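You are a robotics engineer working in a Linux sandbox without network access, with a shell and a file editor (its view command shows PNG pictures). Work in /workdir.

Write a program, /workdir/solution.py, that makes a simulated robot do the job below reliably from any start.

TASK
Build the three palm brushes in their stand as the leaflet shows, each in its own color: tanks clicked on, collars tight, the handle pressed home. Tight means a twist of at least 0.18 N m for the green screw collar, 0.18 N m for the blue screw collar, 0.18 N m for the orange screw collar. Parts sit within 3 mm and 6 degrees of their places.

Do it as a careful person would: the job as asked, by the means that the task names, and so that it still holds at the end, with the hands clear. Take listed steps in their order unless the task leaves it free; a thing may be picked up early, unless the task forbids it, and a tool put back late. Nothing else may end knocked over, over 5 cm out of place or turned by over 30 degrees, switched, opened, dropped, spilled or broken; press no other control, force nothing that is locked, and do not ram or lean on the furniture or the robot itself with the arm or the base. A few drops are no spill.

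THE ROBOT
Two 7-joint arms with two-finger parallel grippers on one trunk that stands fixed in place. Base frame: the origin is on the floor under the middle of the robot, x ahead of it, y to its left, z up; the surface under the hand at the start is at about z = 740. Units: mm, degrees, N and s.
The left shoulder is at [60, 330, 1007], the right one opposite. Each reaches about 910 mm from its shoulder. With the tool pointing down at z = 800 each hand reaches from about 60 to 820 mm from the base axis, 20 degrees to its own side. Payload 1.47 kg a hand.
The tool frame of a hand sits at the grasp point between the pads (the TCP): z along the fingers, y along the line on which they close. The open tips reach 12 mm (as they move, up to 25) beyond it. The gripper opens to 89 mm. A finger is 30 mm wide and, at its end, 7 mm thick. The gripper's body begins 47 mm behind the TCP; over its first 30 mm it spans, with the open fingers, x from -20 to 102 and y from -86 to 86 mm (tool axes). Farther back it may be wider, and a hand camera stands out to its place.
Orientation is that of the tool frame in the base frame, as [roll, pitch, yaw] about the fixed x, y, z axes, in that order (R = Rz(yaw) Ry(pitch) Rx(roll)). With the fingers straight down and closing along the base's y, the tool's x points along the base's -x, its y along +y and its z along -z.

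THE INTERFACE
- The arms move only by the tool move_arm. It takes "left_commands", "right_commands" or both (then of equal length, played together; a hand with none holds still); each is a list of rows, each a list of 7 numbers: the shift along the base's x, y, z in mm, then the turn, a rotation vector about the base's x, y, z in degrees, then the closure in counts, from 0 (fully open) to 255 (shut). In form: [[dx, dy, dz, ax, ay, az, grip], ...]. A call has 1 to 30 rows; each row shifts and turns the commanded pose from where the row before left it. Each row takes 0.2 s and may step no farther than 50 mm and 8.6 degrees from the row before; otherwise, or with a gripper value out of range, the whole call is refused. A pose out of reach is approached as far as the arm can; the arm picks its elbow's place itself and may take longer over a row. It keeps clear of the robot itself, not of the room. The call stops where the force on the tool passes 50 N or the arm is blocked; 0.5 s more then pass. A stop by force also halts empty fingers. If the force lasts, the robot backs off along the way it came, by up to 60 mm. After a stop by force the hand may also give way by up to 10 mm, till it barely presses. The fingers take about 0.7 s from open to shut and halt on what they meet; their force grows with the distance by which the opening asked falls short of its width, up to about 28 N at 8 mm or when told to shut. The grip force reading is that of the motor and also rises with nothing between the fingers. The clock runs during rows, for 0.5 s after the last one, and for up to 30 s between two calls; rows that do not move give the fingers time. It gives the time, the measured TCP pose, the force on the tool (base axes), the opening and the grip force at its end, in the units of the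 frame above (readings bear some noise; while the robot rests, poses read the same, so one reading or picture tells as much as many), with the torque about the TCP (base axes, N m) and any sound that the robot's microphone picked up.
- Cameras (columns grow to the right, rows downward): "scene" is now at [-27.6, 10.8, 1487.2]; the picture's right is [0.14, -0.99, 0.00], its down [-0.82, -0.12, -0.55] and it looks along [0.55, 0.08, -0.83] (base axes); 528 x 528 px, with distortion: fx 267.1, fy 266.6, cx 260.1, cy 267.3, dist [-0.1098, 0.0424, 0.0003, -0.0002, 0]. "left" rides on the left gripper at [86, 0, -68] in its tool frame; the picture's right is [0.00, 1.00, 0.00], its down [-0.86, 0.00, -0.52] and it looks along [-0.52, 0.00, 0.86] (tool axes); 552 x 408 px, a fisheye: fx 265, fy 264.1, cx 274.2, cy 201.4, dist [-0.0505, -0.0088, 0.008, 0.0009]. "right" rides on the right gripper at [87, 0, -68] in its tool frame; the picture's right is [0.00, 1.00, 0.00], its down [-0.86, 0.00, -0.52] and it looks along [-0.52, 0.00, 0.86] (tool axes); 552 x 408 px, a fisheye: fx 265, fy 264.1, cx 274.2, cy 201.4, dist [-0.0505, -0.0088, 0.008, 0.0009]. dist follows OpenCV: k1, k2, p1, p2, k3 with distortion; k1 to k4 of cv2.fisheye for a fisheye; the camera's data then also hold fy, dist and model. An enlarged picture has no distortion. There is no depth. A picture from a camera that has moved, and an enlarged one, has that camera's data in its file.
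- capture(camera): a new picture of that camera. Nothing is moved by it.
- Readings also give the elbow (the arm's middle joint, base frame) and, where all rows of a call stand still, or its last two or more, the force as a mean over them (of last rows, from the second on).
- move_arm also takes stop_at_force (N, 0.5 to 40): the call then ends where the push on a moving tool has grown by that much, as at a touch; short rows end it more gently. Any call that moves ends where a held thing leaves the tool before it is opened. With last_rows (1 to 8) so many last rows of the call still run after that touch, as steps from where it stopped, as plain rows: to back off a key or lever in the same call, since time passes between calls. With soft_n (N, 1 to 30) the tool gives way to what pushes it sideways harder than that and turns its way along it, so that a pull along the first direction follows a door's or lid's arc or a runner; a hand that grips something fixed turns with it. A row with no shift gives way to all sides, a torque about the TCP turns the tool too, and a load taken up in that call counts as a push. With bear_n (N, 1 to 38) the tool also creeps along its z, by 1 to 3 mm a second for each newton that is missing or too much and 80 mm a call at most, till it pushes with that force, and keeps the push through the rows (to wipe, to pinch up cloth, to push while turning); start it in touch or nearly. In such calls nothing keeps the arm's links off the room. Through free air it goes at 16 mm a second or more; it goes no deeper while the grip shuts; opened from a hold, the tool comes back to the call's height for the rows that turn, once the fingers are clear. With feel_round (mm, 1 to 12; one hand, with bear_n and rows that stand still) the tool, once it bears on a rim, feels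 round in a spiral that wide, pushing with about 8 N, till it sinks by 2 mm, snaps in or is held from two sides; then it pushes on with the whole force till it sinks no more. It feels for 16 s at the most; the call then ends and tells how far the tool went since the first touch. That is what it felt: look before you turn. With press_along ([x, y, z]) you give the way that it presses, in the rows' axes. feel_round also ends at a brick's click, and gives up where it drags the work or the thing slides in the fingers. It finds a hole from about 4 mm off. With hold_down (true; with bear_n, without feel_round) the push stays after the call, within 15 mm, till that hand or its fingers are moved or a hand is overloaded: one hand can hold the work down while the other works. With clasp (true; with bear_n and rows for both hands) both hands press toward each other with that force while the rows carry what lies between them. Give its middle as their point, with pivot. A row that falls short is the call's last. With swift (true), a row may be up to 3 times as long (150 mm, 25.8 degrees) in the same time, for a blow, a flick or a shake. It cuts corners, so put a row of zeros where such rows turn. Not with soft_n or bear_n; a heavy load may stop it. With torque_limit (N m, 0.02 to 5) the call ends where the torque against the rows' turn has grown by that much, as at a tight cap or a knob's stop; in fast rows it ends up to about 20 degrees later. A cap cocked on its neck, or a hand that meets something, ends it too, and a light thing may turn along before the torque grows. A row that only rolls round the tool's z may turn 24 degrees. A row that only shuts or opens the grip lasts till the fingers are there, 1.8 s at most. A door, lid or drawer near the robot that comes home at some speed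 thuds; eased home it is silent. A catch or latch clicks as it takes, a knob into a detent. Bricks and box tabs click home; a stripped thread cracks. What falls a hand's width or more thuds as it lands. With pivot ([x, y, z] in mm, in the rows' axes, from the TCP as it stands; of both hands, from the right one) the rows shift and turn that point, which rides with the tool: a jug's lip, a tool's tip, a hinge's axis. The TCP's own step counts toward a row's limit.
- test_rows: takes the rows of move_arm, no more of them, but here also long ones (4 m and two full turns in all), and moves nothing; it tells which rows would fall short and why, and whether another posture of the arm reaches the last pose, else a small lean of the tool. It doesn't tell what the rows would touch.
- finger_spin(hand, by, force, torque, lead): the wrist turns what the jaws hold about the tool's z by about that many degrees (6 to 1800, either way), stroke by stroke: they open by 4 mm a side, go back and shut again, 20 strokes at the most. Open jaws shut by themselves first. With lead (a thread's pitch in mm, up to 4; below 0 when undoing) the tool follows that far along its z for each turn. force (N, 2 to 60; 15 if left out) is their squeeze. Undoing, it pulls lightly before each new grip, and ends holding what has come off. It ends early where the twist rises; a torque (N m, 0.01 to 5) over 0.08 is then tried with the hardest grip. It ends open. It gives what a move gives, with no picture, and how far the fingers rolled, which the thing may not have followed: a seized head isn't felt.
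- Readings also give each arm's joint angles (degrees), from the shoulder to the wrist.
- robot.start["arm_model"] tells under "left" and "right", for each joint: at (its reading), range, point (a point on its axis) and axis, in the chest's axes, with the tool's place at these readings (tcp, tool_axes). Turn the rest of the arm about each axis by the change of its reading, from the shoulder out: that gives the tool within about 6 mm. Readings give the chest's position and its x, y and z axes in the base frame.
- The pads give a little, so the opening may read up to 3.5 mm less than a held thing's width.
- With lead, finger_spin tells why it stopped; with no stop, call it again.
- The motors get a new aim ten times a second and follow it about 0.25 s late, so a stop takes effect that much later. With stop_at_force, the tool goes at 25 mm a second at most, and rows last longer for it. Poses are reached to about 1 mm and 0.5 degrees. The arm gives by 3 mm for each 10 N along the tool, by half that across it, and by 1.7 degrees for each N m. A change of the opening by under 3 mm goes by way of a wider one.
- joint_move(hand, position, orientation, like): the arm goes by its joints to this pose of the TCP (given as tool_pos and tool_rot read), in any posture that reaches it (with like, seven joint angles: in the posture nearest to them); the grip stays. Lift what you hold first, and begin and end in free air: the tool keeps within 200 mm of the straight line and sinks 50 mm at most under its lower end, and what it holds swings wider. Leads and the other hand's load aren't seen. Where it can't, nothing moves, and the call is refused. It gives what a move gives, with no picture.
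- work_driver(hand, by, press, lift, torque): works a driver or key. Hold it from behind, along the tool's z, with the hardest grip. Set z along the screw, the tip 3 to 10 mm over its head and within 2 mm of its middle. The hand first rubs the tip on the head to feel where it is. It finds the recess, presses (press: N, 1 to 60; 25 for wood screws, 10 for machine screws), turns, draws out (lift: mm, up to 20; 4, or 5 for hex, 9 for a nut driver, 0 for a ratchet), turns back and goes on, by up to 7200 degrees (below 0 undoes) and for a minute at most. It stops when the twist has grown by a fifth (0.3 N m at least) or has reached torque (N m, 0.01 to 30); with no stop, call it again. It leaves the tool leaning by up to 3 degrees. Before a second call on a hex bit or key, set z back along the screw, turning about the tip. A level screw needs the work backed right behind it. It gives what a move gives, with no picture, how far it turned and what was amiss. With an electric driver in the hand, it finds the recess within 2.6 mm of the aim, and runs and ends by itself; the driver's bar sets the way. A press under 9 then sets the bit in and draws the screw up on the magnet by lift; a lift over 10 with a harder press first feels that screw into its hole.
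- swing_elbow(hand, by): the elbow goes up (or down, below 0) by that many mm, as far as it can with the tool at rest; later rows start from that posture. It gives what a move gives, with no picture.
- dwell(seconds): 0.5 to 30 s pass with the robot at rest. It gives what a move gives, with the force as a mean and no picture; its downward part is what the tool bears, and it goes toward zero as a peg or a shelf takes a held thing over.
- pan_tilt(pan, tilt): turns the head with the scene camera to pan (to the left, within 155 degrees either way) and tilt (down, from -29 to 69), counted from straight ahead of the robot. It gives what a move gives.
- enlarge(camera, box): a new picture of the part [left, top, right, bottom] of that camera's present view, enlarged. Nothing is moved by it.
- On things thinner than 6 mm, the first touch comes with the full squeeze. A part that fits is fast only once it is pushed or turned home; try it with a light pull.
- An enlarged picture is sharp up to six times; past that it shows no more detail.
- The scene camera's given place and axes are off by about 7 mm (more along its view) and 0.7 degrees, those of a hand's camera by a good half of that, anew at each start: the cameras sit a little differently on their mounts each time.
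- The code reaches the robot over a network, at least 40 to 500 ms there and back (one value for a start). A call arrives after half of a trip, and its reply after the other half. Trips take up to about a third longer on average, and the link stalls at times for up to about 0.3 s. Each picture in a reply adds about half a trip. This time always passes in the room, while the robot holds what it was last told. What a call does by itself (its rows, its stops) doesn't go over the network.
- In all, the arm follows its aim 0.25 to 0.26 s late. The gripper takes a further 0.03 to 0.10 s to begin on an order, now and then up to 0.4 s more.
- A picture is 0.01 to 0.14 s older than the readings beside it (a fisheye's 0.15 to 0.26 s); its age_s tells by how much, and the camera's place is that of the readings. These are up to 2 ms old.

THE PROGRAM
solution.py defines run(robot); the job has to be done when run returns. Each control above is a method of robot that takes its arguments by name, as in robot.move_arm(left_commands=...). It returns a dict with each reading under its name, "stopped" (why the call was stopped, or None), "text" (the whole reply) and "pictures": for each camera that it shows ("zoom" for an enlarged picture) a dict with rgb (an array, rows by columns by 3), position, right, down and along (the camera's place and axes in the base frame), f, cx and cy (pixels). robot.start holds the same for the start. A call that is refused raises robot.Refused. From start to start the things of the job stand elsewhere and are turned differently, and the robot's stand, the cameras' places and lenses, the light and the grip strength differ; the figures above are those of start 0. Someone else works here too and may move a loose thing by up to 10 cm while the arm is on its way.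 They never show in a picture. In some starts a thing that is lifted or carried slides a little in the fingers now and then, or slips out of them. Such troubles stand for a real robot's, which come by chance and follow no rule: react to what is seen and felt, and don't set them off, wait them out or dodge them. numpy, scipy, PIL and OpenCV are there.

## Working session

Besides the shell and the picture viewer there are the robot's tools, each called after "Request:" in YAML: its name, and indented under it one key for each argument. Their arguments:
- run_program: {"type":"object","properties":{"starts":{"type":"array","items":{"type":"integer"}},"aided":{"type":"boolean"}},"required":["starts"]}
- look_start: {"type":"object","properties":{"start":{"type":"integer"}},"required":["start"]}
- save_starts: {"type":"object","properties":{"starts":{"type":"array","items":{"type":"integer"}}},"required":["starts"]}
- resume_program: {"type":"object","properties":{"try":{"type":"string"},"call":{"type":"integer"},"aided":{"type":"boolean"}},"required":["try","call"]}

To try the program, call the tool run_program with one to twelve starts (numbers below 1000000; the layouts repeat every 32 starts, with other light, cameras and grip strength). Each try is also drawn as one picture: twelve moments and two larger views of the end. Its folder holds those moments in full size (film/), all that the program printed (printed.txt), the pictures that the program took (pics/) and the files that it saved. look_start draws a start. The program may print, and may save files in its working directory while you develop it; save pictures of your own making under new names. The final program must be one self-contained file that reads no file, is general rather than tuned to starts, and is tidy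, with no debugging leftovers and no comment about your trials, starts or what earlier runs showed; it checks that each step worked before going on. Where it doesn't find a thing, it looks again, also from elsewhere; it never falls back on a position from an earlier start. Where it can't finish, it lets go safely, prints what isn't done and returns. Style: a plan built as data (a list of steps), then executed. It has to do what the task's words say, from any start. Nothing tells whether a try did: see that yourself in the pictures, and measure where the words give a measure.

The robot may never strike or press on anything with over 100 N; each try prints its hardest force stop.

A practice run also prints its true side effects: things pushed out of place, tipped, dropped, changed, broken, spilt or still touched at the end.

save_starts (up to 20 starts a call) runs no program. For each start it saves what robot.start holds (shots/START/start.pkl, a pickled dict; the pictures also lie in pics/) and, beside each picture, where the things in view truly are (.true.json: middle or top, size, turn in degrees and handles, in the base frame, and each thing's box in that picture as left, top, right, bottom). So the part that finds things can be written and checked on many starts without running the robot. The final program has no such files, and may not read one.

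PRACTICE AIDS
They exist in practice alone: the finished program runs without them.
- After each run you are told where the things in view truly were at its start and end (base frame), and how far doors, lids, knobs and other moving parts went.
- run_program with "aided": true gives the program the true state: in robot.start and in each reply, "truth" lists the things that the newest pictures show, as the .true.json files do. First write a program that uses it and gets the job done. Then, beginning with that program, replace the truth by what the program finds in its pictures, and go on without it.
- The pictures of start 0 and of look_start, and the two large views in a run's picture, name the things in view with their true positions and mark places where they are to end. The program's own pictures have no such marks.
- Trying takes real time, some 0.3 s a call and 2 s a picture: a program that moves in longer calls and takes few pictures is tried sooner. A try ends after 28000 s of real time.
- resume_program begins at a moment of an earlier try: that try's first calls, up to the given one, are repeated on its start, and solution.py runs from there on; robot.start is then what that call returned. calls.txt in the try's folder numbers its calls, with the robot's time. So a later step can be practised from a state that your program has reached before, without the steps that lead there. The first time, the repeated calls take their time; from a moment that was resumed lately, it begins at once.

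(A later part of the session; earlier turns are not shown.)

View /workdir/tmp/m.png

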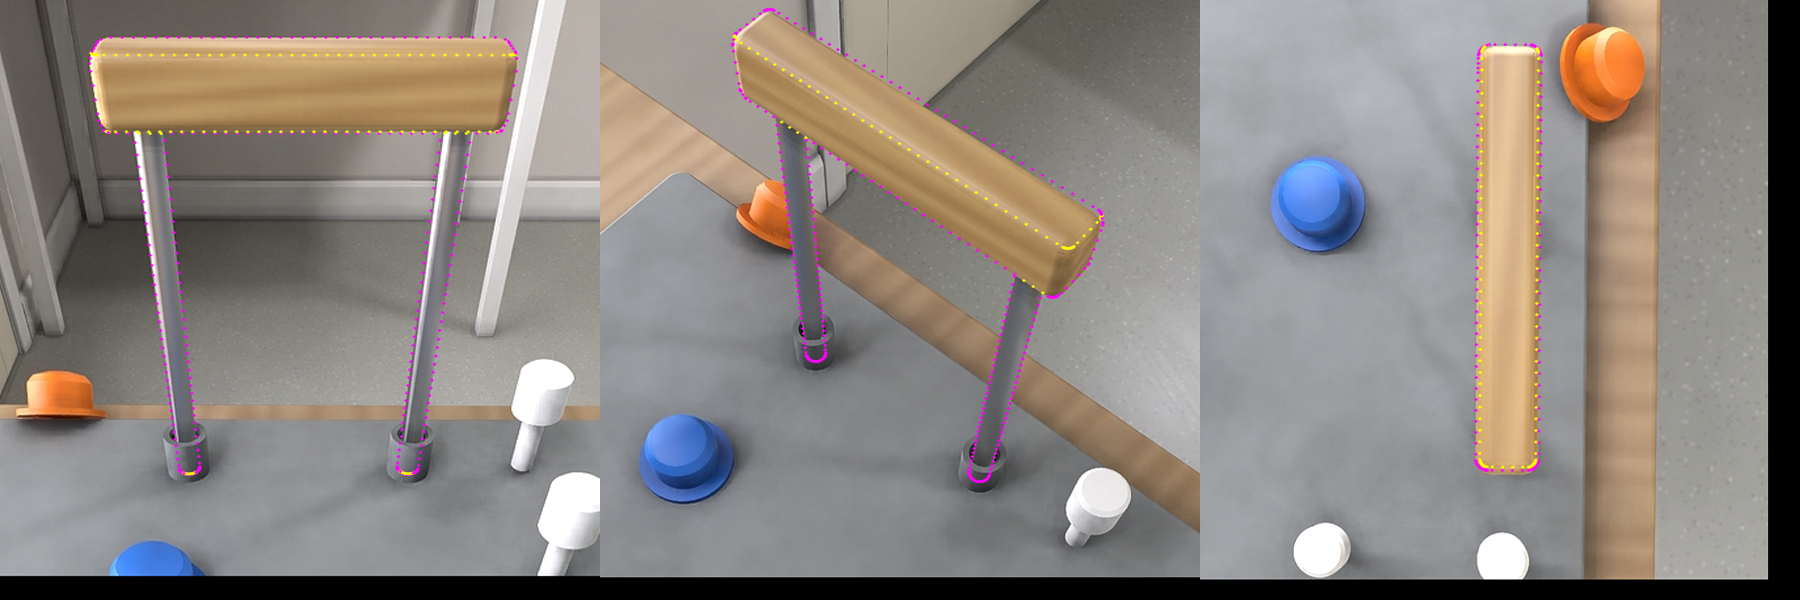

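```bash
cd /workdir; tail -32 runs/013_start0/solution.py; cat runs/013_start0/out.txt | cut -c1-220 | tail -30; tail -3 runs/018_start0/calls.txt; head -3 runs/018_start0/calls.txt; cat runs/018_start0/out.txt | tail -12 | cut -c1-250
```

```text
            if np.linalg.norm((s.pose(h)[0]-p)[:2])<tol: break
def cnt(w): return int(np.clip(round(252-w*2.82),0,255))
def ext(w): return 25-57*(1-np.sqrt(1-((w/2-7.5)/57)**2))
import builtins
def print(*a,**k):
    with open('out.txt','a') as f: builtins.print(*a,**k,file=f)

def tr(b,*names):
    for t in b.last.get('truth',[]):
        if any(n in t['name'] for n in names): print('    ',t['name'],t['centre'],t['yaw'],t['tilt'])
def ys(b,*names):
    return [(t['centre'][2],t['yaw'],t['tilt']) for n in names for t in b.last.get('truth',[]) if n in t['name']]
def run(robot):
    b=B(robot); h='right'
    b.grip[h]=cnt(60); z=842; done=False; last=None
    def regrip(yaw):
        b.jaw(h,cnt(60)); b.by(h,[0,0,0],[0,0,yaw-b.last['right_tool_rot'][2]],turn=23)
        b.fine(h,[558,131,z-8+3+ext(51)],down(yaw)); b.jaw(h,255); b.show(h,'grip')
    for k in range(4):
        regrip(150)
        for i in range(3):
            b.rows(h,[[0]*6+[255]]*(3 if i==0 else 0)+[[0,0,0,0,0,-20,255]]*4,bear_n=5,torque_limit=.2); b.show(h,'turn'); y=ys(b,'green sc','green soap'); print(y)
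            done=b.last['stopped'] or (last and (last[1][1]-y[1][1]+10)%360>50); last=y
            if done: break
        z=y[0][0]
        if done: break
    regrip(150)
    for f in (4,8,12,16):
        b.rows(h,[[0]*6+[255]]*3+[[0,0,0,0,0,-3,255]]*10+[[0]*6+[255]]*3,bear_n=f,torque_limit=.3); b.show(h,f'turn {f}'); print(ys(b,'green sc','green soap'))
        if b.last['stopped']: break
    b.call('dwell',seconds=.5); b.show(h)
    for t in b.last['truth'][-2:]: print(t)
5 grip 351.0 [557.9, 131.3, 858.7] [-179.8, 0.0, 149.7] F [-0.5, 0.1, -0.2] T [0.04, 0.01, -0.01] w 50.5 27.7 []
6 turn 353.0 [558.1, 131.6, 857.9] [179.9, -0.3, 70.1] F [0.2, -0.7, 4.3] T [-0.11, 0.04, 0.01] w 50.5 27.9 []
[(841.0, -40.0, 0), (816.0, -67.0, 0)]
7 turn 354.3 [558.5, 131.7, 857.3] [-179.7, -0.1, -10.0] F [-0.3, -1.0, 4.5] T [-0.11, 0.04, 0.02] w 50.5 27.1 []
[(841.0, -121.0, 0), (816.0, -69.0, 0)]
8 turn 355.7 [557.9, 131.0, 856.6] [-179.7, 0.2, -90.1] F [-0.4, -0.9, 3.8] T [-0.11, 0.04, 0.0] w 50.5 27.4 []
[(840.0, 159.0, 0), (816.0, -70.0, 0)]
13 grip 362.8 [558.3, 131.2, 857.4] [-180.0, 0.3, 150.1] F [-0.2, -0.6, -0.6] T [0.01, 0.0, 0.01] w 50.8 27.9 []
14 turn 364.8 [558.4, 131.5, 856.6] [-179.8, 0.1, 70.2] F [-1.2, -2.5, 4.0] T [-0.05, 0.05, 0.04] w 50.8 27.7 []
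[(839.0, 79.0, 0), (816.0, -71.0, 0)]
15 turn 366.1 [558.5, 131.8, 856.1] [-179.9, 0.4, -9.7] F [-0.6, -0.4, 3.2] T [-0.07, -0.01, 0.03] w 50.8 27.7 []
[(839.0, -1.0, 1), (816.0, -72.0, 0)]
16 turn 367.6 [559.0, 132.0, 855.4] [-179.6, 0.4, -90.0] F [0.5, -0.9, 5.0] T [-0.08, 0.06, 0.06] w 50.8 27.9 []
[(838.0, -81.0, 0), (816.0, -111.0, 0)]
22 grip 376.2 [557.4, 131.5, 855.4] [179.8, 0.0, 149.8] F [0.9, 0.1, 2.6] T [0.01, -0.01, -0.01] w 50.9 27.3 []
23 turn 378.1 [558.5, 131.5, 855.5] [179.7, -0.3, 69.8] F [0.0, -1.7, 4.2] T [-0.08, 0.01, 0.03] w 50.9 27.0 []
[(838.0, -161.0, 0), (816.0, 169.0, 0)]
29 grip 385.2 [558.0, 130.6, 854.2] [179.9, -0.1, 150.1] F [-0.5, -0.5, -0.3] T [0.0, 0.01, 0.03] w 50.3 27.6 []
30 turn 4 388.9 [558.1, 131.7, 854.2] [179.6, -0.2, 119.9] F [1.4, -0.3, 3.9] T [-0.11, -0.02, 0.0] w 50.3 28.0 []
[(838.0, 169.0, 0), (816.0, 139.0, 0)]
31 turn 8 392.7 [558.9, 132.4, 854.1] [179.9, -0.5, 90.0] F [-0.6, -1.2, 6.8] T [-0.08, 0.05, 0.0] w 50.3 27.5 []
[(838.0, 139.0, 0), (816.0, 110.0, 0)]
32 turn 12 396.9 [558.9, 133.2, 854.0] [179.7, -0.7, 60.3] F [-1.5, -1.5, 11.9] T [-0.01, 0.1, 0.04] w 50.3 28.0 []
[(838.0, 109.0, 0), (816.0, 83.0, 0)]
33 turn 16 401.4 [559.4, 133.4, 853.6] [179.8, -1.0, 30.2] F [-3.0, -2.8, 14.2] T [-0.05, 0.05, 0.03] w 50.3 27.5 []
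[(838.0, 79.0, 1), (816.0, 54.0, 1)]
34  402.5 [559.6, 133.4, 853.6] [179.8, -1.1, 30.2] F [-2.3, -2.4, 14.9] T [-0.03, 0.02, 0.01] w 50.3 28.0 []
{'name': 'brush stand', 'centre': [570.0, 45.0, 764.0], 'size': [260.0, 108.0, 24.0], 'yaw': -90.0, 'tilt': 0, 'foot_top_z': [752.0, 776.0]}
{'name': 'brush parts board', 'centre': [520.0, 45.0, 758.0], 'size': [770.0, 310.0, 36.0], 'yaw': -90.0, 'tilt': 0, 'foot_top_z': [740.0, 776.0]}
350 535.3 s move_arm
351 536.2 s move_arm
352 537.2 s move_arm
1 2.8 s move_arm
2 4.5 s move_arm
3 5.3 s move_arm
#107 526s/177 turn R 0.01 [ 0.1 -0.4 -0.4] L [-0.01, -0.03, 0.01] [-0.6 -0.2 -0.7] 46.8 [558.8 132.6 809.2] [(559, 132, 780, 168, 1), (560, 133, 816, 53, 1), (560, 133, 839, 78, 1)]
#108 527s/180 turn R -0.02 [ 0.  -0.1 -0.6] L [-0.01, -0.02, -0.02] [ 0.7 -0.1  0.1] 46.8 [558.8 132.6 809.2] [(559, 132, 780, 168, 1), (560, 133, 816, 53, 1), (560, 133, 839, 78, 1)]
#109 528s/182 turn R -0.04 [-0.2 -0.1  0.6] L [0.01, -0.03, -0.01] [0.1 0.2 0.7] 46.8 [558.8 132.6 809.2] [(559, 132, 780, 168, 1), (560, 133, 816, 53, 1), (560, 133, 839, 78, 1)]
#110 529s/185 turn R 0.01 [0.8 0.3 0.4] L [-0.01, 0.01, 0.0] [-0.3  0.5 -0.5] 46.8 [558.8 132.6 809.2] [(559, 132, 780, 168, 1), (560, 133, 816, 53, 1), (560, 133, 839, 78, 1)]
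#111 530s/187 turn R -0.01 [ 0.6 -0.1 -0.1] L [-0.04, 0.01, -0.01] [-0.1 -0.4 -1. ] 46.8 [558.8 132.6 809.2] [(559, 132, 780, 168, 1), (560, 133, 816, 53, 1), (560, 133, 839, 78, 1)]
#112 530s/190 turn R 0.02 [ 0.8 -1.6 -0.6] L [0.01, 0.04, -0.04] [ 0.1 -0.2 -0.8] 46.8 [558.8 132.6 809.2] [(559, 132, 780, 168, 1), (560, 133, 816, 53, 1), (560, 133, 839, 78, 1)]
#113 531s/193 turn R -0.03 [ 0.6  0.  -0.1] L [0.01, 0.02, -0.01] [-0.8 -0.1  0.2] 46.8 [558.8 132.6 809.2] [(559, 132, 780, 168, 1), (560, 133, 816, 53, 1), (560, 133, 839, 78, 1)]
#114 532s/195 turn R -0.02 [ 0.7 -0.7 -0.4] L [-0.01, 0.04, 0.0] [-0.3  0.1  0.2] 46.8 [558.8 132.6 809.2] [(559, 132, 780, 168, 1), (560, 133, 816, 53, 1), (560, 133, 839, 78, 1)]
#115 534s/199 open R -0.01 [-0.4  0.9  0.1] L [-0.01, -0.02, 0.0] [-0.7  0.  -0.5] 46.8 [558.8 132.6 809.2] [(559, 132, 780, 168, 1), (560, 133, 816, 53, 1), (560, 133, 839, 78, 1)]
#116 535s/203 swung -18 R 0.02 [ 0.6 -0.4  0.3] L [0.01, -0.03, -0.02] [ 0.  -0.3  0.8] 46.8 [558.8 132.6 809.2] [(559, 132, 780, 168, 1), (560, 133, 816, 53, 1), (560, 133, 839, 78, 1)]
#117 536s/206    ! ['right hand out of reach, approached as far as the arm can: row 2 (row 2: the arm is stretched; short by 2.0 mm and 3.0 degrees)']
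#118 537s/207 open R -0.04 [-1.   0.   0.2] L [-0.01, 0.0, 0.03] [-0.9  0.5 -0.3] 61.5 [558.9 132.6 809.2] [(559, 132, 780, 168, 0), (559, 132, 816, 53, 0), (559, 132, 838, 78, 0)]
```

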